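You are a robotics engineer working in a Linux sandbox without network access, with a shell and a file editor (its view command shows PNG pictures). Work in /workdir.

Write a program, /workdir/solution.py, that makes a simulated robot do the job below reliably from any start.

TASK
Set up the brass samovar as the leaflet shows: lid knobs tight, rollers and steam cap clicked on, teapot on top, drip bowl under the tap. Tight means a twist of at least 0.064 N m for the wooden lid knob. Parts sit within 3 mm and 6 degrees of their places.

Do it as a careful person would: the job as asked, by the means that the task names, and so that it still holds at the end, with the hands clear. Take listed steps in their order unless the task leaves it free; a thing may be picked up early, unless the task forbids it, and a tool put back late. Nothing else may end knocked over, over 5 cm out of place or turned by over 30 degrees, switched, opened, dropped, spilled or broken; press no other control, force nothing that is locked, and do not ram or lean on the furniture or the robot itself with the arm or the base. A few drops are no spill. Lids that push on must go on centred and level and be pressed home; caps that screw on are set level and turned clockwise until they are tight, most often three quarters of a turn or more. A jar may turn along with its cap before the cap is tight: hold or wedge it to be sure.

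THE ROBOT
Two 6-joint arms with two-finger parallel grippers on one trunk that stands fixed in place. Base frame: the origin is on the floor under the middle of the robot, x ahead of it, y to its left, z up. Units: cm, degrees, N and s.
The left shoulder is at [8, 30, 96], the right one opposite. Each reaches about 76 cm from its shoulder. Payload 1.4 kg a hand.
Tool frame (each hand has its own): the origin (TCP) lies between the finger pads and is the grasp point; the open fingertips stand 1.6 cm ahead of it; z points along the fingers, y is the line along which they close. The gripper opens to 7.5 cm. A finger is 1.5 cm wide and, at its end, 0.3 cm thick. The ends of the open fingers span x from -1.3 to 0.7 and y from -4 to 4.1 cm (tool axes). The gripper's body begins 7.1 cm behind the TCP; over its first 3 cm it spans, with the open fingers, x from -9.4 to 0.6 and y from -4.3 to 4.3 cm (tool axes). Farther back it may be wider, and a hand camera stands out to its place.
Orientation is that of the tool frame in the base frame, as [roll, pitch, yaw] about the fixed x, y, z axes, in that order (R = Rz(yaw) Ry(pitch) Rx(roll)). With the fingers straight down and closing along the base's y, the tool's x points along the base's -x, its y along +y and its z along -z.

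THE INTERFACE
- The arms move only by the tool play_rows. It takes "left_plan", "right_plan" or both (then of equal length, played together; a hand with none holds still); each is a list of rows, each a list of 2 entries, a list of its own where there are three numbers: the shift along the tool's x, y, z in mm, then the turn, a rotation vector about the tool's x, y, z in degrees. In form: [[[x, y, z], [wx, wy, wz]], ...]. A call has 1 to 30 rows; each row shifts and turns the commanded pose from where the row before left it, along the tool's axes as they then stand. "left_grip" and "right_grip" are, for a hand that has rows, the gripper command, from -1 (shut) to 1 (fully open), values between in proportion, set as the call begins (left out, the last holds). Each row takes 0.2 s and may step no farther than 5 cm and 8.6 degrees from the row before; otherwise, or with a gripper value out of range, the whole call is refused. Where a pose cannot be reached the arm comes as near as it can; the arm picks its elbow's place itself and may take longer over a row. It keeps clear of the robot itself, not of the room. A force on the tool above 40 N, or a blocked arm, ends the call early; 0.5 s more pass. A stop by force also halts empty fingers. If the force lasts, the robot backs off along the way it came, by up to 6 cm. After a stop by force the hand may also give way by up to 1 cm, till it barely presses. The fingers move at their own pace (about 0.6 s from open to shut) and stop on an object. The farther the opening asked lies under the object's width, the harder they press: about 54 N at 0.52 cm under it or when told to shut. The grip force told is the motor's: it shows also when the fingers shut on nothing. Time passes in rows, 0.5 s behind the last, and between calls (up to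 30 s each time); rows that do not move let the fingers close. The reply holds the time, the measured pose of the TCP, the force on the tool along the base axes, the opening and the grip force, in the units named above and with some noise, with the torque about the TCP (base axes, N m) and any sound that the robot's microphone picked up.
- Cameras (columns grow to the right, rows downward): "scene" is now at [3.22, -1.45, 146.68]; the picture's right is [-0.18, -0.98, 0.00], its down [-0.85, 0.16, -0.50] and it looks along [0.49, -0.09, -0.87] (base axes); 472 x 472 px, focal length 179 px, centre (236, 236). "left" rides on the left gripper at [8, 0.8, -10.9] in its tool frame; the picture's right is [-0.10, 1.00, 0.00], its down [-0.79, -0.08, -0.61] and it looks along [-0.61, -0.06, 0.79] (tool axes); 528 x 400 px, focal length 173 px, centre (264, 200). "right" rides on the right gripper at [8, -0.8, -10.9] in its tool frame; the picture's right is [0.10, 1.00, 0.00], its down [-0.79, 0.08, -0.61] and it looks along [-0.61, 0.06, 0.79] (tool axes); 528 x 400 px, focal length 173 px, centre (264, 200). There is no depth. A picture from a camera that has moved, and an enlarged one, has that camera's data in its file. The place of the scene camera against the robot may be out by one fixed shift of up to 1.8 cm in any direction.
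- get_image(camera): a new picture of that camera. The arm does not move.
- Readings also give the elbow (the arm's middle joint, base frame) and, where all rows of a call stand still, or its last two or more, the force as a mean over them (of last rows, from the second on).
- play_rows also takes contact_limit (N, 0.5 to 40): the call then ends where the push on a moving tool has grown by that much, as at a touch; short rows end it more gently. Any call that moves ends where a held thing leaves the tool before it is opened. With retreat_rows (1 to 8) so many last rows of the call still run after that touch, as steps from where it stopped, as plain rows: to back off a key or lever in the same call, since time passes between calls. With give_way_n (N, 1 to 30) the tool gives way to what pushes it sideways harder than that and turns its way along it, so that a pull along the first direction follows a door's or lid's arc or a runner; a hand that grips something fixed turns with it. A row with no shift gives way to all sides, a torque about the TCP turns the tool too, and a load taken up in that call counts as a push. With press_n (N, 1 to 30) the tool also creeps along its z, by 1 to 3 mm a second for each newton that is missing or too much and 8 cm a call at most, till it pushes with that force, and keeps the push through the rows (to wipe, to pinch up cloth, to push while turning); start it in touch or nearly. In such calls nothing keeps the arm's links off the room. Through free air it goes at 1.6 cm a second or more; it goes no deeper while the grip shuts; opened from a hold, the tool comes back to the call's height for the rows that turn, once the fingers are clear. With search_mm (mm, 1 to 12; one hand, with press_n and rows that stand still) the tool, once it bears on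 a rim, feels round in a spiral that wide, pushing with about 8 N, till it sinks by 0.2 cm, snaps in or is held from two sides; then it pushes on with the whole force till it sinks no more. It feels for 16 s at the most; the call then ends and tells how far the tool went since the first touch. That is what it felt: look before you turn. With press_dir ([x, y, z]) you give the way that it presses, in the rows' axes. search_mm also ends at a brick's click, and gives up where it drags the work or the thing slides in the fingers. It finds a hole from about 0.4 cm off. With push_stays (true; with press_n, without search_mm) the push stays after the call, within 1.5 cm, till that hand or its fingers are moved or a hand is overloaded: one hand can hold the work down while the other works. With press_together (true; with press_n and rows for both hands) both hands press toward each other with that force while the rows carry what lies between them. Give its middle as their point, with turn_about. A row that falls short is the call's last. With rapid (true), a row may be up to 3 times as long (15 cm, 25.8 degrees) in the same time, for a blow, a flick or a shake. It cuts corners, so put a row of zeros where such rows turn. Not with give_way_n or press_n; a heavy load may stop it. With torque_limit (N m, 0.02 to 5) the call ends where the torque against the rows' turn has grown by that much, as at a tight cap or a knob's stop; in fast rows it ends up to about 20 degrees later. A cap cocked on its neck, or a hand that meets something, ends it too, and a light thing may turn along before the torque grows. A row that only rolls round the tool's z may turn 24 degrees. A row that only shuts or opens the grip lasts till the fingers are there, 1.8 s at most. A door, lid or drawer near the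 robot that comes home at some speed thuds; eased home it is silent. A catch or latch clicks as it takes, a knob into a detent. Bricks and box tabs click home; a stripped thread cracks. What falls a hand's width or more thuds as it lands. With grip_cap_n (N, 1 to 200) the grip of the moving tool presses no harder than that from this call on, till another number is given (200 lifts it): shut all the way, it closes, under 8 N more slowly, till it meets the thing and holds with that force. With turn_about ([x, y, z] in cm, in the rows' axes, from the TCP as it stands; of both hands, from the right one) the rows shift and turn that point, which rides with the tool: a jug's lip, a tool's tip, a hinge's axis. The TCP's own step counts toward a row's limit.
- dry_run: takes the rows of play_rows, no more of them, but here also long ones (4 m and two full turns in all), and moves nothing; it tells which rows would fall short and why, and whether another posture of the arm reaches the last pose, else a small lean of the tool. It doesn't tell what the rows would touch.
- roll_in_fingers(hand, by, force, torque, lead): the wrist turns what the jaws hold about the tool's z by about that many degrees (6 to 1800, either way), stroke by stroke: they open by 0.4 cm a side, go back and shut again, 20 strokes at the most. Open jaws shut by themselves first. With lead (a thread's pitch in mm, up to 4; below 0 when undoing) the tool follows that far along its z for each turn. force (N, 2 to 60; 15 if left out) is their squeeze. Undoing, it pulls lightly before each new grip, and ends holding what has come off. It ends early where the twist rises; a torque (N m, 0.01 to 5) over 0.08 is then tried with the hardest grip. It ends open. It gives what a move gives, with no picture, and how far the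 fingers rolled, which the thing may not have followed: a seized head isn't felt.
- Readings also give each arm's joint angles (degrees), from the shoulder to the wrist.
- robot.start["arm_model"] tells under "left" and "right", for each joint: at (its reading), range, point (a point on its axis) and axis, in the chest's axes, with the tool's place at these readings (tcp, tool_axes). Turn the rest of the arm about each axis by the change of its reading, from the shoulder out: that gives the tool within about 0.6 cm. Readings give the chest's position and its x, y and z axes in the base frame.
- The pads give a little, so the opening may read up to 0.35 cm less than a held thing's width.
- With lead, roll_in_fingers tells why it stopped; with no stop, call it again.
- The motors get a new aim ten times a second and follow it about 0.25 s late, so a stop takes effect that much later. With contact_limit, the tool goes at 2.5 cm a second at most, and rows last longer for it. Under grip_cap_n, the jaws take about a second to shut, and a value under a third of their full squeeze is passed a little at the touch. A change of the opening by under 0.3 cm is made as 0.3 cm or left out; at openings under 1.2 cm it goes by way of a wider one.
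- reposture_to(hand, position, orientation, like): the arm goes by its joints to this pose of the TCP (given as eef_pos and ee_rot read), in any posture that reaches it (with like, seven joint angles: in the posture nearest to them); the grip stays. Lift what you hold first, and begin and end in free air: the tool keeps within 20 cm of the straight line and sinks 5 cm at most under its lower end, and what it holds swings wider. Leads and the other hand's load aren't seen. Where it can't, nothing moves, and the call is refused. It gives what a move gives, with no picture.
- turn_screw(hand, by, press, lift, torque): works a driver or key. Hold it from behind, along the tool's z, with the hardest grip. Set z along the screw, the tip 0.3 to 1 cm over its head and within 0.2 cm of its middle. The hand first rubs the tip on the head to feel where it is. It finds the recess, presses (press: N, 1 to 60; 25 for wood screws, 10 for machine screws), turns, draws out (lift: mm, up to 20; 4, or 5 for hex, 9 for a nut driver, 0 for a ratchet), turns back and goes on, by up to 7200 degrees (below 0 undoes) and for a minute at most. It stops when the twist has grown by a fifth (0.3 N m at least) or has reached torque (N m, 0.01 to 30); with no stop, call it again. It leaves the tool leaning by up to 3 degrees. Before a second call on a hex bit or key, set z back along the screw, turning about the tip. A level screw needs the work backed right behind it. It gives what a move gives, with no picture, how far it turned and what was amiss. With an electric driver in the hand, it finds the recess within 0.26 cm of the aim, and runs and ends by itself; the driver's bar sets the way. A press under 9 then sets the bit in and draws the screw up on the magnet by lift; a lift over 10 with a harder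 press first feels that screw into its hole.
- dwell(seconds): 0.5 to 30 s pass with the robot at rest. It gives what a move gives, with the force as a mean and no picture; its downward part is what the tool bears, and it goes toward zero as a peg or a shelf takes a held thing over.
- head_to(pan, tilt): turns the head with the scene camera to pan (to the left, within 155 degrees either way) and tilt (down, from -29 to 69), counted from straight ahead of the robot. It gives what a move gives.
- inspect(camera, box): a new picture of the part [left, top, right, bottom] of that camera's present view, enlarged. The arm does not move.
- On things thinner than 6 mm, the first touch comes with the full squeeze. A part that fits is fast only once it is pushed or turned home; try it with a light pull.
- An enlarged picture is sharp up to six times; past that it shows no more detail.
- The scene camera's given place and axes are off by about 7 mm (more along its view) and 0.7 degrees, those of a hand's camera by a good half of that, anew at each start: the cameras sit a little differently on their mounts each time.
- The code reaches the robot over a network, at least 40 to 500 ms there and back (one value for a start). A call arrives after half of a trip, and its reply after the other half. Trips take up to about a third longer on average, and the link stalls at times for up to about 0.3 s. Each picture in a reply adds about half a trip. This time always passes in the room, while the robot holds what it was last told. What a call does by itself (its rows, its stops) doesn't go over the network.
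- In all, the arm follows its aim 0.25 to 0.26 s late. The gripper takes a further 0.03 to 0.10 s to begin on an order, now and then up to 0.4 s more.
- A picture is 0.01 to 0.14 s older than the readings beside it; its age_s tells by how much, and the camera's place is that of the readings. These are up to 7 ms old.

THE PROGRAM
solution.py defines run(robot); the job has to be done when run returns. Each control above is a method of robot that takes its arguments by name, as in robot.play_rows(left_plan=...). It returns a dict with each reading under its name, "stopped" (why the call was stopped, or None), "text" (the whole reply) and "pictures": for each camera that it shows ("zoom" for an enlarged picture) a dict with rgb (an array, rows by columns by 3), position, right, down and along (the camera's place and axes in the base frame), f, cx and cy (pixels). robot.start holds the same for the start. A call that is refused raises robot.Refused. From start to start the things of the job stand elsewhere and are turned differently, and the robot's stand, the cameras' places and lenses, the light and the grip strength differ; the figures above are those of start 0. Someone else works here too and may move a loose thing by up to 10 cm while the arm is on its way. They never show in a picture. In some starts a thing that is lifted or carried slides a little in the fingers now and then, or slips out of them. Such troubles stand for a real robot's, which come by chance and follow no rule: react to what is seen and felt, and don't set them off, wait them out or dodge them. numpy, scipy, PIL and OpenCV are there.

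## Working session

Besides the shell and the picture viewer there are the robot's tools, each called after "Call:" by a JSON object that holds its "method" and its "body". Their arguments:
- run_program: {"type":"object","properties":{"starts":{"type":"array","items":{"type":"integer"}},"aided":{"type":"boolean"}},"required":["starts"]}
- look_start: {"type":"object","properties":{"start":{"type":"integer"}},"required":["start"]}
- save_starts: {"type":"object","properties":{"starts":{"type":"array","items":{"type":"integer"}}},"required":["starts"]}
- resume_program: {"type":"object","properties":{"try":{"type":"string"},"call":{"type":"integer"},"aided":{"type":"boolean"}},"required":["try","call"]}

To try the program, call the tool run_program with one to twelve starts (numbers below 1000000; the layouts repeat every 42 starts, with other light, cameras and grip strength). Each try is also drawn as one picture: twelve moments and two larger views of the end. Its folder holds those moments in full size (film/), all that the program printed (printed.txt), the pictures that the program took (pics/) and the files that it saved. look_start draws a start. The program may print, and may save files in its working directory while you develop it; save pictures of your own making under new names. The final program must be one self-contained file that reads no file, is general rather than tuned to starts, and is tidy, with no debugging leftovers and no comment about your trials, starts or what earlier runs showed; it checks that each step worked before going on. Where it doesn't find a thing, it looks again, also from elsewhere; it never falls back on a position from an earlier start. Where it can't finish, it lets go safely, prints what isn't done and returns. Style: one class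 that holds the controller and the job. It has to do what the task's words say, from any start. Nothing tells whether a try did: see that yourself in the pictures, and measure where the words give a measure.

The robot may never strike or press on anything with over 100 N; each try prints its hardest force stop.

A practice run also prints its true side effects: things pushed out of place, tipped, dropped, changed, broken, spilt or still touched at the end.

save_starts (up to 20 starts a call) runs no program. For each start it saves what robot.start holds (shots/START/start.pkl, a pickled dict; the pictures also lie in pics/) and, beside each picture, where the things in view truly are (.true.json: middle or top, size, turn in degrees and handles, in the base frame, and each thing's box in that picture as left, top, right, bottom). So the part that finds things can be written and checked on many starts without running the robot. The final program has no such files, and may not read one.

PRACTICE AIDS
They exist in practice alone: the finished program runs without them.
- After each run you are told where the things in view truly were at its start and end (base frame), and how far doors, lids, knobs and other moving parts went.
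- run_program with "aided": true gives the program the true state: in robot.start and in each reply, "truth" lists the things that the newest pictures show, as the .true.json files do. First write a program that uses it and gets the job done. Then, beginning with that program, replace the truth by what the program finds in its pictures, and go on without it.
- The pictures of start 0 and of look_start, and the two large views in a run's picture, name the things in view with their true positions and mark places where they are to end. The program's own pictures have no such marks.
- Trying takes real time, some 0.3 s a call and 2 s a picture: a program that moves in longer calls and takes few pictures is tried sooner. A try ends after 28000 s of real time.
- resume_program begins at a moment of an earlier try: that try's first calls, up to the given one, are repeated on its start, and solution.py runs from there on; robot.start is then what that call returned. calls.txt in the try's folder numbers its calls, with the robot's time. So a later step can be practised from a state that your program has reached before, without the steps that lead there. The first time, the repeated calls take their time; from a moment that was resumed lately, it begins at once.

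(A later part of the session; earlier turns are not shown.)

```bash
cd /workdir && cat src/d_fit.py src/e_arm.py
```

```text
# ---------------------------------------------------------------- fitting shapes to pictures

class Frame:
    """A pose that a fit may adjust: of a thing, a hand or a camera, carried by its parent."""

    def __init__(self, T, shape=None, parent=None):
        self.T, self.shape, self.parent = T.copy(), shape, parent

    @property
    def world(self):
        return self.T if self.parent is None else self.parent.world @ self.T

    @property
    def middle(self):
        return apply(self.world, self.shape.middle)

    def move(self, M):
        """Makes a move that is given in the base frame."""
        self.T = self.T @ inv(self.world) @ M @ self.world

    def carried_by(self, frame):
        return frame is self or (self.parent is not None and self.parent.carried_by(frame))


class Part(Frame):
    """A part of the job: loose, held (a hand is its parent) or set in its place."""

    def __init__(self, kind, T):
        super().__init__(T, kind.shape)
        self.kind, self.set, self.held, self.examined = kind, False, False, False


def hidden_by(things, eye, points):
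    hidden = np.zeros(len(points), bool)
    for thing in things if len(points) else []:
        local = inv(thing.world)
        hidden |= thing.shape.hides(apply(local, eye), apply(local, points))
    return hidden


class Picture:
    """One picture, the frame of its camera, and the things whose edges or bulk show in it."""

    def __init__(self, data, camera, things=(), screens=()):
        self.rgb, self.f = data['rgb'], data['f']
        self.centre = np.array([data['cx'], data['cy']]) - 0.5
        self.size = np.array(self.rgb.shape[1::-1])
        self.camera, self.things, self.screens = camera, list(things), list(screens)
        self.cast = data.get('cast', np.zeros(2))
        self.smooth, self.maps = cv2.GaussianBlur(self.rgb.astype(np.float32), (0, 0), 0.9), {}
        gx, gy = (cv2.Sobel(self.smooth, cv2.CV_32F, *d, scale=1 / 8) for d in ((1, 0), (0, 1)))
        self.tensor = np.dstack([(gx * gx).sum(2), (gx * gy).sum(2), (gy * gy).sum(2)])
        self.grain = 3 + 2 * np.sqrt(np.median((self.tensor[..., 0] + self.tensor[..., 2])[::4, ::4]))

    def cut(self, middle, radius, things, scale=1):
        """The part of the picture about a place, with other things in it."""
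        pixel, depth = self.project(middle)
        low, high = (np.clip(pixel + k * radius * self.f / depth, [0, 0] + 8 * (k > 0) * np.ones(2), self.size - 8 * (k < 0))
                     .astype(int) for k in (-1, 1))
        high -= (high - low) % scale
        rgb = cv2.resize(self.rgb[low[1]:high[1], low[0]:high[0]], tuple((high - low) // scale), interpolation=cv2.INTER_AREA)
        cx, cy = (self.centre + 0.5 - low) / scale
        return Picture(dict(rgb=rgb, f=self.f / scale, cx=cx, cy=cy, cast=self.cast), self.camera, things,
                       self.things + self.screens)

    def project(self, points):
        local = apply(inv(self.camera.world), points)
        return local[..., :2] / np.maximum(local[..., 2:], 1e-3) * self.f + self.centre, local[..., 2]

    def ray(self, pixel):
        return self.camera.world[:3, :3] @ unit(np.r_[(np.asarray(pixel) - self.centre) / self.f, 1])

    def holds(self, pixels, border=2):
        return ((pixels > border) & (pixels < self.size - 1 - border)).all(-1)

    def sample(self, image, points):
        """The image's values where the points show, for those in the picture."""
        pixels = self.project(points)[0]
        u, v = np.round(np.clip(pixels, 0, self.size - 1)).astype(int).T
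        return (image[v, u].T * self.holds(pixels)).T

    @cached_property
    def chroma(self):
        return -np.diff(np.log(self.smooth + 8)).astype(np.float32)

    def coloured(self, colour):
        red, yellow = np.moveaxis(self.chroma - self.cast, -1, 0)
        if colour == 'brass':
            return (yellow > 0.3 + 1.1 * np.maximum(red, 0)) & (red > -0.15)
        if colour == 'wood':
            return (red > 0.2) & (yellow < 0.95 * red)
        return (red > -0.07) & (red < 0.2) & (yellow < 0.3)

    def hidden(self, points, but=None):
        things = [thing for thing in dict.fromkeys(self.things + self.screens) if thing is not but]
        return hidden_by(things, self.camera.world[:3, 3], points)

    def edges(self, thing):
        """The thing's visible edge points: place, pixel, outward pixel normal, depth, outline or not."""
        T, eye = thing.world, self.camera.world[:3, 3]
        points, tangents, normals, outline = thing.shape.edges(apply(inv(T), eye))
        points, tangents, normals = apply(T, points), tangents @ T[:3, :3].T, normals @ T[:3, :3].T
        pixels, depth = self.project(points)
        along = self.project(points + 0.01 * tangents)[0] - pixels
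        keep = self.holds(pixels) & (depth > 2) & (norm(along, axis=1) * depth > 0.002 * self.f)
        index = np.flatnonzero(keep)
        index = index[~self.hidden(points[index] + 0.03 * normals[index])]
        # One point for every few pixels is enough.
        index = index[np.unique((pixels[index] // 3) @ [1, 1000], return_index=True)[1]]
        self.last = np.flatnonzero(thing.shape.last)[index]
        side = unit(along[index, ::-1] * [1, -1])
        outward = self.project(points[index] + 0.01 * normals[index])[0] - pixels[index]
        side *= np.where((side * outward).sum(1) < 0, -1, 1)[:, None]
        return points[index], pixels[index], side, depth[index], outline[index]

    def _strength(self, tensor, normals):
        xx, xy, yy = np.moveaxis(tensor, -1, 0)
        nx, ny = normals[..., 0], normals[..., 1]
        square = np.maximum(xx * nx * nx + 2 * xy * nx * ny + yy * ny * ny, 0)
        return np.maximum(np.sqrt(square) - 1.5 * np.sqrt(np.maximum(xx + yy - square, 0)), 0)

    def peaks(self, pixels, normals, span):
        """Edge peaks along each normal: their offsets in pixels and their weights from 0 to 1."""
        steps = np.arange(-span - 1, span + 2)
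        grid = (pixels[:, None] + steps[:, None] * normals[:, None]).astype(np.float32)
        g = self._strength(cv2.remap(self.tensor, grid, None, cv2.INTER_LINEAR), normals[:, None])
        left, mid, right = g[:, :-2], g[:, 1:-1], g[:, 2:]
        offsets = steps[1:-1] + np.clip(0.5 * (right - left) / (2 * mid - left - right + 1e-6), -0.5, 0.5)
        return offsets, np.where((mid >= left) & (mid > right), mid ** 2 / (mid ** 2 + self.grain ** 2), 0)

    def edge_maps(self, slack):
        """Edge weight in each of 12 directions, spread by the slack in pixels."""
        slack = int(round(slack))
        if slack not in self.maps:
            maps = []
            for angle in np.arange(12) * np.pi / 12:
                g = self._strength(self.tensor, np.array([np.cos(angle), np.sin(angle)], np.float32))
                g = g * g / (g * g + (1.5 * self.grain) ** 2)
                if slack:
                    g = cv2.dilate(g, cv2.getStructuringElement(cv2.MORPH_ELLIPSE, (2 * slack + 1,) * 2))
                    g = cv2.GaussianBlur(g, (0, 0), 0.6 * slack)
                maps.append(g - 0.6 * cv2.blur(g, (8 * slack + 15,) * 2))
            self.maps[slack] = np.array(maps, np.float32)
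        return self.maps[slack]

    def support(self, thing, within=1.5):
        """How well the picture bears out the thing's edges, from 0 to 1, and how many were tried."""
        _, pixels, normals, depth, outline = self.edges(thing)
        if not len(pixels):
            return 0.0, 0
        within = np.maximum(within, 0.03 * self.f / depth)[:, None]
        offsets, weights = self.peaks(pixels, normals, int(within.max()) + 2)
        best = (weights * np.exp(-0.5 * (offsets / within) ** 2)).max(1)
        return float(np.average(best, weights=np.where(outline, 1, 0.4))), len(pixels)

    def tint(self, part):
        """The share of the part's visible surface that has its colour."""
        points = apply(part.world, part.shape.surface[::len(part.shape.surface) // 200 + 1])
        points = points[self.holds(self.project(points)[0]) & ~self.hidden(points, but=part)]
        return float(self.sample(self.coloured(part.kind.colour), points).mean()) if len(points) else 0.0

    def score(self, part):
        """How sure it is, by edges and colour, that the part is there."""
        support, count = self.support(part)
        return support * min(1.0, 0.3 + self.tint(part)) * (count > 15)


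def doubt_about(frame, shifts, turns):
    """A covariance in a thing's own axes, from deviations along and about the base's axes at its middle."""
    A = inv(adjoint(frame.world)) @ adjoint(pose(frame.middle))
    return A @ np.diag(np.maximum(np.r_[shifts, turns], 0.01) ** 2) @ A.T


def information(sigmas):
    sigmas = np.asarray(sigmas, float)
    return inv(sigmas) if sigmas.ndim == 2 else np.diag(1 / np.maximum(sigmas, 1e-3) ** 2)


def fit(pictures, free, slacks=(0.3, 0.12, 0.05), priors=None):
    """Adjusts the free frames till the things' edges lie on those in the pictures.

    free maps each frame to its doubt: six standard deviations along and about its own axes, or a
    covariance. Each slack, in cm, is how far from the model a round looks for edges.
    Returns the covariance of each free frame.
    """
    frames = list(free)
    priors = {f: (priors or {}).get(f, f.T).copy() for f in frames}
    prior = np.zeros((6 * len(frames),) * 2)
    for i, frame in enumerate(frames):
        prior[6 * i:6 * i + 6, 6 * i:6 * i + 6] = information(free[frame])
    normal = prior
    for slack in slacks:
        terms, adjoints = [], [adjoint(f.world) for f in frames]
        for picture in pictures:
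            for thing in picture.things:
                signs = [thing.carried_by(f) - picture.camera.carried_by(f) for f in frames]
                points, pixels, normals, depth, outline = picture.edges(thing) if any(signs) else [[]] * 5
                if len(points) < 4:
                    continue
                slope = np.c_[normals, -(normals * (pixels - picture.centre)).sum(1) / picture.f]
                slope = (slope * (picture.f / depth)[:, None]) @ picture.camera.world[:3, :3].T
                rows = np.c_[slope, np.radians(np.cross(points, slope))]
                width = np.clip(slack * picture.f / depth, 0.9, 20)
                noise = np.hypot(0.5, 0.02 * picture.f / depth) * np.sqrt(np.maximum(len(points) / 40, 1))
                terms.append((np.hstack([s * rows @ A for s, A in zip(signs, adjoints)]), width,
                              np.where(outline, 1, 0.5) / noise ** 2,
                              *picture.peaks(pixels, normals, int(2.5 * width.max()) + 1)))
        drift = np.concatenate([twist(inv(priors[f]) @ f.T) for f in frames])
        step = np.zeros(len(prior))
        for narrowing in (1, 1, 1, 0.8, 0.65, 0.5, 0.5):
            normal, pull = prior.copy(), -prior @ drift
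            for J, width, trust, offsets, weights in terms:
                width = np.maximum(width * narrowing, 0.8)
                likely = weights * np.exp(-0.5 * ((offsets - (J @ step)[:, None]) / width[:, None]) ** 2)
                total = likely.sum(1)
                target = (likely ** 2 * offsets).sum(1) / ((likely ** 2).sum(1) + 1e-30)
                w = trust * total / (total + 0.25)
                normal += J.T @ (J * w[:, None])
                pull += J.T @ (w * target)
            step = np.linalg.solve(normal, pull)
        for i, frame in enumerate(frames):
            frame.T = frame.T @ untwist(step[6 * i:6 * i + 6])
    covariance = inv(normal)
    return {f: covariance[6 * i:6 * i + 6, 6 * i:6 * i + 6] for i, f in enumerate(frames)}


def sweep(pictures, frame, moves, slack):
    """Scores each of many small moves (4x4, base frame) of a frame by the edges in the pictures."""
    scores, total = np.zeros(len(moves)), 1e-9
    for picture in pictures:
        for thing in picture.things:
            sign = thing.carried_by(frame) - picture.camera.carried_by(frame)
            points, _, normals, depth, outline = picture.edges(thing) if sign else [[]] * 5
            if len(points) < 4:
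                continue
            pick = np.unique(np.linspace(0, len(points) - 1, 150).astype(int))
            weights = np.where(outline[pick], 1, 0.5) * (len(points) / len(pick)) ** 0.5
            maps = picture.edge_maps(np.clip(slack * picture.f / np.median(depth), 0, 10))
            bins = np.round(np.arctan2(normals[pick, 1], normals[pick, 0]) * 12 / np.pi).astype(int) % 12
            M = (inv(picture.camera.world) @ (moves if sign > 0 else inv(moves))).astype(np.float32)
            local = M[:, :3, :3] @ points[pick].T.astype(np.float32) + M[:, :3, 3:]
            scale = picture.f / np.maximum(local[:, 2], 0.5)
            u, v = ((local[:, k] * scale + picture.centre[k] + 0.5).astype(int) for k in (0, 1))
            inside = (u >= 0) & (v >= 0) & (u < picture.size[0]) & (v < picture.size[1])
            scores += (maps[bins, v * inside, u * inside] * inside) @ weights
            total += weights.sum()
    return scores / total


def grid_moves(T, extents, steps):
    """Moves (base frame) that shift and turn a pose through a grid in its own axes."""
    axes = [np.arange(-int(e / s + 1e-6), int(e / s + 1e-6) + 1) * s for e, s in zip(extents, steps)]
    return T @ untwist(np.stack(np.meshgrid(*axes, indexing='ij'), -1).reshape(-1, 6)) @ inv(T)


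def snap(pictures, frame, moves, slack):
    """Makes the best of the moves."""
    scores = sweep(pictures, frame, moves, slack)
    frame.move(moves[scores.argmax()])
    return scores.max()


def search(pictures, frame, doubt, slacks, count=3000):
    """Finds where a frame's edges fit best within its doubt, by ever finer random tries."""
    root, start = np.linalg.cholesky(inv(information(doubt))), frame.world
    best = np.zeros((1, 6))
    for k, slack in enumerate(slacks):
        tries = best[RANDOM.integers(len(best), size=count)] + RANDOM.normal(size=(count, 6)) * 1.2 * 0.4 ** k
        tries[:len(best)] = best
        scores = sweep(pictures, frame, start @ untwist(tries @ root.T) @ inv(frame.world), slack)
        best = tries[np.argsort(0.002 * (tries ** 2).sum(1) - scores)[:count // 100]]
        frame.move(start @ untwist(root @ best[0]) @ inv(frame.world))


# ---------------------------------------------------------------- an arm

def joint(offset, axis, degrees):
    """Poses at an offset, turned about x, y or z (0, 1, 2) by each of the angles."""
    T = np.tile(pose(offset), np.shape(degrees) + (1, 1))
    i, j = (axis + 1) % 3, (axis + 2) % 3
    T[..., i, i] = T[..., j, j] = np.cos(np.radians(degrees))
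    T[..., j, i] = np.sin(np.radians(degrees))
    T[..., i, j] = -T[..., j, i]
    return T


class Arm:
    """One arm's kinematics, and what has been learnt of how its true joints differ from their readings.

    Joint angles are true ones unless they are called readings. The errors are a Kalman filter's state:
    joint offsets, joint flex under load, a twist of the base, and one of the tool that fades with travel.
    """
    LOW, HIGH = np.array([-148, -88, 16, -88, 2, -118]), np.array([173, 118, 175, 88, 178, 118])
    PARKED = np.array([-66, -8, 92, 78, 90, 0.])
    FLANGE = pose((16.63, 0, -4.4), turn(Y * 90))
    WEIGHTS = ((1, (0, 0, 13), 12), (2, (12, 0, 5), 9), (3, (4, 0, 2), 4.5), (4, (3, 0, 0), 4), (5, (8, 0, 0), 6))
    FRICTION = np.array([0.21, 0.7, 0.55, 0.5, 0.44, 0.36])
    STIFFNESS = np.radians([80, 80, 80, 10, 10, 10])
    FLEX, FLEX_DOUBT = np.array([0, 0, 0, 0, 0, 0.]), np.array([0.01, 0.3, 0.3, 1, 1, 1])
    LOCAL_DOUBT = np.array([0.1, 0.1, 0.1, 0.2, 0.2, 0.2])

    # Spheres (x, y, z, radius) that cover the links, the gripper's body and a finger.
    LINK_SPHERES = {1: [(0, 0, 13, 6), (0, 0, 20, 6)], 2: [(6.1 * k, 0, 1.5 * k, 5.5) for k in range(5)],
                    3: [(7.4, 0, 6.3, 5.2), (7.4, 0, 0, 4.5)]}
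    PALM_SPHERES = np.array([(x, y, -7.6, 2.3) for x in (-8.2, -5.7, -3.2, -0.7) for y in (-3, 0, 3)]
                            + [(-4.4, 0, z, 3.8) for z in (-11, -14, -17, -20)]
                            + [(-8.5, 0, -10, 2.4), (2, 0, -13.5, 1.8), (5.3, 0, -13, 1.8), (8.7, 0, -11.8, 1.9)])
    FINGER_SPHERES = finger_spheres()

    def __init__(self, name):
        self.name, self.side = name, 1 if name == 'left' else -1
        self.shoulder = np.array([6, 30 * self.side, 96])
        self.errors = np.r_[np.zeros(6), self.FLEX, np.zeros(12)]
        self.doubt = np.diag(np.r_[[2.0] * 6, self.FLEX_DOUBT, 1.2, 1.2, 0.4, 0.3, 0.3, 1, self.LOCAL_DOUBT] ** 2)
        self.readings = self.command = self.held = None
        self.load, self.push, self.bias = 0.0, 0.0, np.zeros(6)
        self.hand = Frame(np.eye(4), PALM)
        self.camera = Frame(np.eye(4), parent=self.hand)
        self.fingers = [Frame(np.eye(4), shape, self.hand) for shape in FINGERS]
        self.limbs = Frame(np.eye(4), FOREARM), Frame(np.eye(4), WRIST)

    def links(self, q):
        """The frames of the six links and of the tool."""
        q, s = np.moveaxis(np.asarray(q, float), -1, 0), self.side
        steps = (joint(self.shoulder, 2, -s * q[0]), joint((2, 0, 0), 1, q[1]), joint((0, 0, 26.4), 1, q[2] - 90),
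                 joint((24.5, 0, 6), 1, q[3]), joint((7.4, 0, 0), 2, s * (q[4] - 90)), joint((0, 0, 0), 0, -s * q[5]),
                 self.FLANGE)
        return list(itertools.accumulate(steps, np.matmul))

    def angles(self, T):
        """The joint angles that put the tool at the poses; NaN where none do."""
        wrist = T @ inv(self.FLANGE)
        x, y, z = np.moveaxis(wrist[..., :3, 3] - self.shoulder, -1, 0)
        pan = np.arctan2(y, x)
        R = joint((0, 0, 0), 2, -np.degrees(pan)) @ wrist
        pitch, roll = np.arctan2(-R[..., 2, 0], R[..., 0, 0]), np.arctan2(-R[..., 1, 2], R[..., 1, 1])
        u, v = np.hypot(x, y) - 2 - 7.4 * np.cos(pitch), z + 7.4 * np.sin(pitch)
        with np.errstate(invalid='ignore'):
            lean = np.pi / 2 - np.arctan2(v, u) - np.arccos((60.71 + u * u + v * v) / (52.8 * np.hypot(u, v)))
        fore = np.arctan2(6, 24.5) - np.arctan2(v - 26.4 * np.cos(lean), u - 26.4 * np.sin(lean))
        yaw = np.arcsin(np.clip(R[..., 1, 0], -1, 1))
        return np.degrees(np.stack([-self.side * pan, lean, fore - lean + np.pi / 2, pitch - fore,
                                    np.pi / 2 + self.side * yaw, -self.side * roll], -1))

    def jacobian(self, q):
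        """The tool's shift and turn (base axes) for a degree of each joint."""
        links, s = self.links(q), self.side
        axes = [sign * link[:3, k] for link, k, sign in zip(links, (2, 1, 1, 1, 2, 0), (-s, 1, 1, 1, s, -s))]
        return np.array([np.r_[np.radians(np.cross(a, links[6][:3, 3] - link[:3, 3])), a]
                         for a, link in zip(axes, links)]).T

    def torques(self, q, force):
        """The joint torques, in N m, that go with a force at the tool."""
        return np.degrees(force @ self.jacobian(q)[:3]) / 100

    def weight(self, q):
        """The torques that the arm's own weight and its load put on the joints."""
        links, J = self.links(q), self.jacobian(q)
        total = self.torques(q, -Z * self.load)
        for k, middle, newtons in self.WEIGHTS:
            rise = np.degrees(J[2]) + np.cross(J[3:].T, apply(links[k], middle) - links[6][:3, 3])[:, 2]
            total[:k + 1] -= newtons * rise[:k + 1] / 100
        return total

    def true_angles(self, readings, errors=None):
        errors = self.errors if errors is None else errors
        return readings + errors[:6] + errors[6:12] * self.weight(readings)

    def as_readings(self, q):
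        return 2 * q - self.true_angles(2 * q - self.true_angles(q))

    def _base(self, errors):
        return pose(self.shoulder) @ untwist(errors[12:18]) @ pose(-self.shoulder)

    def place(self, q, errors=None):
        """Where the tool truly is at these joint angles."""
        errors = self.errors if errors is None else errors
        return self._base(errors) @ self.links(q)[6] @ untwist(errors[18:])

    def reach(self, T):
        """The joint angles that truly put the tool at the poses."""
        return self.angles(inv(self._base(self.errors)) @ T @ inv(untwist(self.errors[18:])))

    def room(self, q):
        """How many degrees the joints have left to their nearest limit."""
        readings = q - self.errors[:6]
        return np.nan_to_num(np.minimum(readings - self.LOW, self.HIGH - readings).min(-1), nan=-99)

    def spheres(self, q, width):
        """Centres and radii of the spheres that cover the arm; the fingers' come first."""
        finger = self.FINGER_SPHERES + np.c_[0, 1, 0, 0] * np.reshape(width, (-1, 1, 1)) / 2
        palm = self.PALM_SPHERES.copy()
        palm[-1, 1] = 0.8 * self.side
        links, base, tool = self.links(q), self._base(self.errors), self.place(q)
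        groups = [(tool, finger), (tool, finger * [1, -1, 1, 1]), (tool, palm[None])]
        groups += [(base @ links[k], np.array([spheres])) for k, spheres in self.LINK_SPHERES.items()]
        return (np.hstack([local[..., :3] @ T[:, :3, :3].swapaxes(1, 2) + T[:, None, :3, 3] for T, local in groups]),
                np.concatenate([local[0, :, 3] for _, local in groups]))

    def opened_to(self, width):
        self.width = width
        for side, finger in zip((-1, 1), self.fingers):
            finger.T = pose(Y * side * width / 2)

    def moved_to(self, readings):
        if self.readings is not None:
            fade = np.r_[np.ones(18), [np.exp(-max(norm(readings - self.readings) - 0.3, 0) / 40)] * 6]
            self.errors *= fade
            self.doubt = self.doubt * np.outer(fade, fade) + np.diag((1 - fade ** 2) * np.r_[[0] * 18, self.LOCAL_DOUBT] ** 2)
        self.readings, self.q = readings, self.true_angles(readings)
        self.hand.T = self.expected = self.place(self.q)
        for limb, link in zip(self.limbs, self.links(self.q)[2:]):
            limb.T = self._base(self.errors) @ link

    def _sensitivity(self):
        nudged = self.errors + 1e-3 * np.eye(24)
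        return np.array([twist(inv(self.expected) @ self.place(self.true_angles(self.readings, e), e))
                         for e in nudged]).T / 1e-3

    def hand_doubt(self):
        H = self._sensitivity()
        return H @ self.doubt @ H.T

    def learn(self, covariance):
        """Takes in a fit that has moved the hand's frame and left it with this covariance."""
        H, seen = self._sensitivity(), self.hand.T
        before = H @ self.doubt @ H.T
        gain = self.doubt @ H.T @ inv(before)
        for _ in range(2):
            self.errors = self.errors + gain @ twist(inv(self.expected) @ seen)
            self.moved_to(self.readings)
        self.doubt = self.doubt - gain @ (before - covariance) @ gain.T
```

```bash
cd /workdir && cat src/f_head.py src/g_see.py src/h_move.py
```

```text
# ---------------------------------------------------------------- the controller and the job

class Failed(Exception):
    """A step did not work out."""


class Seat:
    """The place of a part on its carrier, and the way in: the last offsets of the part before it is there."""

    def __init__(self, name, kind, carrier, T, depth, way=None):
        self.name, self.kind, self.carrier, self.T, self.depth = name, kind, carrier, T, depth
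        self.way = np.array(way or [(0, 0, depth + 1.5)], float)


LIFT = 4.0
SEATS = [Seat('left roller', ROLLER, None, pose((-3.15, 9.4, 14.9), turn(Y * 90)), 0.7),
         Seat('right roller', ROLLER, None, pose((-3.15, -9.4, 14.9), turn(Y * 90)), 0.7),
         Seat('tap key', KEY, None, pose((-9.82, 0, 7.54)), 2.1),
         Seat('ring lid', LID, None, pose((0, 0, 16.73)), 3.4),
         Seat('left knob', KNOB, LID, pose((0, 4.61, 1.08)), 1.0),
         Seat('right knob', KNOB, LID, pose((0, -4.61, 1.08)), 1.0),
         Seat('steam cap', STEAM_CAP, LID, pose((-4.63, 0, 1.08)), 0.8),
         Seat('flue cap', FLUE_CAP, None, pose((0, 0, 20.04)), 0.6),
         Seat('crown', CROWN, LID, pose((0, 0, 1.28)), 4.5),
         Seat('teapot', TEAPOT, CROWN, pose((0, 0, 5.34)), 0.7),
         Seat('teapot lid', TEAPOT_LID, TEAPOT, pose((0, 0, 6.2)), 0.6),
         Seat('drip bowl', BOWL, None, pose((-12.9, 0, 0)), 0, [(-5, 0, 1.2), (0, 0, 1.2)])]


class SamovarJob:
    """Holds what is known of the robot and the table, and does the job."""

    def __init__(self, robot):
        self.robot = robot
        self.arms = Arm('left'), Arm('right')
        self.head = Frame(np.eye(4), parent=Frame(np.eye(4)))
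        self.fixtures, self.boards, self.parts, self.casts = [], [], [], {}

    def other(self, arm):
        return self.arms[arm is self.arms[0]]

    # ------------------------------------------------------------ seeing the table

    def floor(self, points, reach=0.0):
        """The height of the table or board under the points, or within reach of them."""
        height = np.full(np.shape(points)[:-1], TABLE_HEIGHT)
        for board in self.boards:
            height += (np.abs(apply(inv(board.T), points)[..., :2]) - BOARD_HALF).max(-1) < reach
        return height

    def mosaic(self):
        """The table as the head sees it, put together from enlarged pictures."""
        whole = self.robot.get_image(camera='scene')['pictures']['scene']
        self.head.parent.T = camera_pose(whole)
        picture = Picture(whole, self.head)
        corners = picture.project(np.array(list(itertools.product((18, 74), (-72, 58), (74, 82)))))[0]
        side = int(picture.size.min() // 6)
        low, high = np.clip(corners.min(0), 0, None).astype(int), np.minimum(corners.max(0), picture.size - side + 1)
        tiles = [[self.robot.inspect(camera='scene', box=[u, v, u + side, v + side])['pictures']['zoom']
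                  for u in range(low[0], int(high[0]), side)] for v in range(low[1], int(high[1]), side)]
        rgb = np.vstack([np.hstack([tile['rgb'] for tile in row]) for row in tiles])
        return Picture(dict(tiles[0][0], rgb=rgb), self.head)

    def locate_fixture(self, picture, shape, xs, ys, yaws, step):
        """The best place for an upright thing within the ranges, block by block."""
        best = -1, None
        for x, y in itertools.product(np.arange(xs[0] + 7, xs[1] + 7, 14), np.arange(ys[0] + 7, ys[1] + 7, 14)):
            for yaw in yaws:
                thing = Frame(upright((x, y, TABLE_HEIGHT), yaw), shape)
                picture.things = [thing]
                score = snap([picture], thing, grid_moves(thing.T, (7, 7, 0, 0, 0, 4), (step, step, 1, 1, 1, 2)), step)
                best = max(best, (score, thing), key=first)
        return best[1]

    def find_fixtures(self, picture):
        """Finds the samovar, the boards, the table and the leaflet, and by them the head camera's true pose."""
        coarse = picture.cut(np.array([50, 0, TABLE_HEIGHT]), 200, [], 3)
        self.samovar = self.locate_fixture(coarse, SAMOVAR, (32, 74), (-28, 14), (-9, 0, 9), 0.5)
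        x, y = self.samovar.T[:2, 3]
        self.boards = [self.locate_fixture(coarse, shape, (x - 22, x + 6), (y + side - 14, y + side + 14), (-9, 0, 9), 0.6)
                       for shape, side in ((CUTTING_BOARD, 29), (GREEN_BOARD, -29))]
        self.table = self.locate_fixture(coarse, TABLE, (x - 38, x - 10), (y - 14, y + 14), (0,), 0.7)
        coarse.things = picture.things = [self.samovar, *self.boards, self.table]
        free = {thing: [1, 1, 0, 0, 0, 2] for thing in picture.things}
        fit([coarse], {self.head: [1.3, 1.3, 1.5, 0.7, 0.7, 0.7], **free}, (1, 0.7, 0.5, 0.3))
        for thing in picture.things:
            search([coarse], thing, [0.4, 0.4, 0, 0, 0, 1.5], (0.4, 0.2), 500)
        fit([picture], {self.head: [1.3, 1.3, 1.5, 0.7, 0.7, 0.7], **free}, (0.4, 0.25, 0.15, 0.1, 0.06),
            {self.head: np.eye(4)})
        if min(picture.support(thing)[0] for thing in picture.things[:3]) < 0.45:
            raise Failed('the samovar and its boards were not found')
        x, y = self.boards[0].T[:2, 3]
        self.leaflet = self.locate_fixture(coarse, LEAFLET, (x + 8, x + 36), (y - 12, y + 16), (-18, -9, 0, 9, 18), 0.7)
        self.fixtures = picture.things + [self.leaflet]

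    def resting_doubt(self, part, shift, yaw):
        """How far a part's pose may be off, given that it rests on the table or leans on a board's edge."""
        spread = self.floor(apply(part.T, part.shape.surface[::20]))
        if spread.min() < spread.max() and part.kind is not KEY or part.kind is KEY and part.T[2, 2] < 0.7:
            return doubt_about(part, (shift, shift, 0.4), (9, 9, yaw))
        lean = 0.5 if abs(part.T[2, 2]) > 0.7 else 4
        return doubt_about(part, (shift, shift, 0.06), (lean, lean, yaw))

    def guesses(self, picture, kind, spots):
        """The likeliest poses of a kind of part at the spots, by its colour and its edges."""
        size = int(kind.shape.reach * picture.f / norm(spots.mean(0) - picture.camera.world[:3, 3])) + 1
        share = cv2.blur(picture.coloured(kind.colour).astype(np.float32), (size, size))
        spots = spots[picture.sample(share, spots + Z * min(kind.shape.middle[2], 0.6 * kind.shape.reach)) > 0.1]
        blocks, found = np.floor(spots[:, :2] / 9) @ [1, 1000], []
        for block in np.unique(blocks):
            here = spots[blocks == block]
            for tilt in kind.rests:
                for yaw in kind.yaws(tilt, 360 if kind is LID else 20):
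                    part = Part(kind, shifted(kind.resting(tilt, yaw), here.mean(0)))
                    picture.things, picture.screens = [part], []
                    found.append((snap([picture], part, untwist(np.c_[here - here.mean(0), 0 * here]), 0.2), part))
        chosen = []
        for _, part in sorted(found, key=first, reverse=True):
            near = [other for other in chosen if norm(other.middle - part.middle) < 0.7 * kind.shape.reach]
            if len(near) < 3 and all(angle_between(other.T[:3, 2], part.T[:3, 2]) > 50 for other in near):
                chosen.append(part)
        return chosen[:8]

    def refine(self, pictures, part):
        """Fits a guess closely and returns how sure it is."""
        views = [picture.cut(part.middle, part.shape.reach + 1.5, [part]) for picture in pictures]
        search(views, part, self.resting_doubt(part, 0.25, 8), (0.2, 0.12, 0.07), 600)
        fit(views, {part: self.resting_doubt(part, 0.25, 8)}, (0.15, 0.08))
        if part.kind.period and part.T[2, 2] > 0.7:
            tries, start = [], part.T
            for yaw in np.arange(0, part.kind.period, 4):
                part.T = start @ upright((0, 0, 0), yaw)
                tries.append((sum(view.support(part)[0] for view in views), part.T))
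            part.T = max(tries, key=first)[1]
            fit(views, {part: self.resting_doubt(part, 0.25, 4)}, (0.15, 0.08))
        return np.mean([view.score(part) for view in views])

    def spots(self, picture, step):
        """A grid of the places on the table where a part would show in the picture."""
        xs, ys = np.arange(0.3, 50, step), np.arange(0.3 - TABLE_SIZE[1] / 2, TABLE_SIZE[1] / 2, step)
        spots = apply(self.table.T, np.stack(np.meshgrid(xs, ys, 0), -1).reshape(-1, 3))
        spots[:, 2] = self.floor(spots)
        return spots[picture.holds(picture.project(spots)[0]) & ~picture.hidden(spots + 1.2 * Z)]

    def colour_cast(self, picture):
        """How far the light and the camera shift the table's colour."""
        return np.median(picture.sample(picture.chroma, self.spots(picture, 2)), 0) - [-0.13, -0.02]

    def find_parts(self, picture):
        """Finds the loose parts afresh, the larger ones first."""
        self.parts = [part for part in self.parts if part.set or part.parent]
        picture.things, picture.screens = [], self.fixtures + self.parts
        spots = self.spots(picture, 0.3)
        picture.cast = self.casts['scene'] = self.colour_cast(picture)
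        coarse = picture.cut(spots.mean(0), 200, [], 2)
        for kind in dict.fromkeys(KINDS):
            wanted = KINDS.count(kind) - sum(part.kind is kind for part in self.parts)
            picture.screens = self.fixtures + self.parts
            scored = [(self.refine([picture], part), part) for part in self.guesses(coarse, kind, spots)] if wanted else []
            for score, part in sorted(scored, key=first, reverse=True):
                taken = cKDTree(np.vstack([apply(t.world, t.shape.surface) for t in self.parts + [self.samovar]]))
                clash = (taken.query(apply(part.T, part.shape.surface[::5]), distance_upper_bound=0.3)[0] < 0.3).mean()
                if wanted and score > 0.3 and clash < 0.1:
                    self.parts.append(part)
                    picture.screens, wanted = [part], wanted - 1
                    spots = spots[~picture.hidden(spots + 0.7 * Z)]

    # ------------------------------------------------------------ moving

    def take(self, reply):
        """Takes in the readings of a reply."""
        self.reply = reply
        for arm in self.arms:
            R = Rotation.from_euler('xyz', reply[f'{arm.name}_ee_rot'], degrees=True).as_matrix()
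            fine = arm.angles(pose(reply[f'{arm.name}_eef_pos'], R))
            rough = np.delete(reply[f'{arm.name}_joint angles'], 2)
            arm.moved_to(fine if abs(fine - rough).max() < 1 else rough)
            arm.opened_to(reply[f'{arm.name}_grip_width'])

    def resync(self, arm):
        """Commands the arm to stay where it is, so that its command is known again."""
        arm.command, arm.push = np.clip(arm.readings + arm.bias, arm.LOW + 0.5, arm.HIGH - 0.5), 0.0
        T = arm.links(arm.command)[6]
        self.take(self.robot.reposture_to(
            hand=arm.name, position=T[:3, 3].tolist(), like=np.insert(arm.command, 2, 0).tolist(),
            orientation=Rotation.from_matrix(T[:3, :3]).as_euler('xyz', degrees=True).tolist()))

    def play(self, arm, commands, opening=None, **options):
        """Sends the joint commands as rows of the tool."""
        commands = np.clip(commands, arm.LOW + 0.5, arm.HIGH - 0.5)
        rows = []
        for a, b in zip([arm.command, *commands], commands):
            step = twist(inv(arm.links(a)[6]) @ arm.links(b)[6])
            tools = arm.links(np.linspace(a, b, 2 + int(max(norm(step[:3]) / 4.5, norm(step[3:]) / 7.8))))[6]
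            rows += [[(10 * T[:3, 3]).tolist(), rotvec(T).tolist()] for T in inv(tools[:-1]) @ tools[1:]]
        if opening is not None:
            options[f'{arm.name}_grip'] = opening / 3.75 - 1
        for k in range(0, len(rows), 30):
            self.take(self.robot.play_rows(**{f'{arm.name}_plan': rows[k:k + 30]}, **options))
            if self.reply['stopped']:
                reason = self.reply['stopped']
                self.resync(arm)
                raise Failed(f'the {arm.name} arm was stopped: {reason}')
        arm.command = commands[-1]

    def follow(self, arm, corners, pace=3.0, opening=None, push=0.0, free=True):
        """Moves through the corners, easing in and out and leading each joint by its friction.

        The command also bears the load and, growing or fading on the way, a push downward in N.
        In free air, what each moving joint still lags at the end goes into its bias.
        """
        commands, at = [], arm.readings
        for corner in corners:
            to = at + (arm.as_readings(corner) - at) * (abs(corner - arm.true_angles(at)) > 0.03)
            way = np.sign(to - at)
            a, b = (q + arm.bias + arm.torques(q, Z * (arm.load - force)) / arm.STIFFNESS + way * arm.FRICTION
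                    for q, force in ((at, arm.push), (to, push)))
            step = twist(inv(arm.links(a)[6]) @ arm.links(b)[6])
            size = max(norm(step[:3]) / pace, max(norm(step[3:]), abs(b - a).max()) / (2.2 * pace))
            share = np.linspace(0, 1, 3 + int(1.4 * size))[:, None]
            commands += list(a + (b - a) * share ** 2 * (3 - 2 * share))
            at, arm.push = to, push
        self.play(arm, commands + commands[-1:], opening)
        if free and not push:
            lag = abs(way) * np.clip(at - arm.readings, -3, 3)
            arm.bias += lag - 0.6 * np.clip(lag, -0.7 * arm.FRICTION, 0.7 * arm.FRICTION)

    def travel(self, arm, tool, opening=None, pace=3.0):
        """Takes the tool to a pose by a clear way."""
        goal = arm.reach(tool)
        if arm.room(goal) < 0.5:
            raise Failed(f'out of the {arm.name} arm\'s reach')
        self.follow(arm, self.route(arm, goal), pace, opening)

    def park(self, arm):
        """Takes the arm to its side, out of the way and out of the head's view."""
        if abs(arm.q - arm.PARKED).max() > 5:
            self.follow(arm, self.route(arm, arm.PARKED), 4)

    def grip(self, arm, opening, force=200):
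        self.play(arm, [arm.command] * (2 if opening else 7), opening, grip_cap_n=force)

    def correction(self, arm, tool, tip, joints):
        """The joint angles that, by these joints alone, bring the tip (tool axes) nearest to its place."""
        q, weights = arm.q.copy(), 1 / np.array([0.02, 0.02, 0.02, 1.2, 1.2, 1.2])
        for _ in range(3):
            T, J = arm.place(q), arm.jacobian(q)
            J[:3] += np.radians(np.cross(J[3:].T, T[:3, :3] @ tip)).T
            error = np.r_[apply(tool, tip) - apply(T, tip), rotvec(tool @ inv(T))]
            q[joints] += np.linalg.lstsq(J[:, joints] * weights[:, None], error * weights, rcond=None)[0]
        return q

    def settle(self, arm, tool, tip=Z, within=0.25):
        """Brings the tip (tool axes) near to its place by all joints."""
        for _ in range(3):
            if norm(apply(tool, tip) - apply(arm.hand.T, tip)) > within or norm(rotvec(tool @ inv(arm.hand.T))) > 1.3:
                self.follow(arm, [arm.reach(tool)], 1)

    def aim(self, arm, tool, tip, within):
        """Trims the wrist so that the shoulder alone will lower the tip to its place; returns the miss that is left.

        All joints stick and slip. The fewer of them move, the straighter the last millimetres are.
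        """
        for tries_left in range(6, -1, -1):
            q = self.correction(arm, tool, tip, [1, 3, 4])
            q[1] = arm.q[1]
            misses = abs(q - arm.q) * norm(arm.jacobian(q)[:3], axis=0)
            if norm(misses) < within or not tries_left:
                return norm(misses)
            self.follow(arm, [np.where(misses > 0.6 * within, q, arm.q)], 1)

    def lower(self, arm, tool, tip, push=0.0):
        """Lowers the tip to the height of its place by the shoulder alone."""
        q = arm.q.copy()
        q[1] += (apply(tool, tip) - apply(arm.hand.T, tip))[2] / arm.jacobian(q)[2, 1]
        self.follow(arm, [q], 0.5, push=push, free=False)
```

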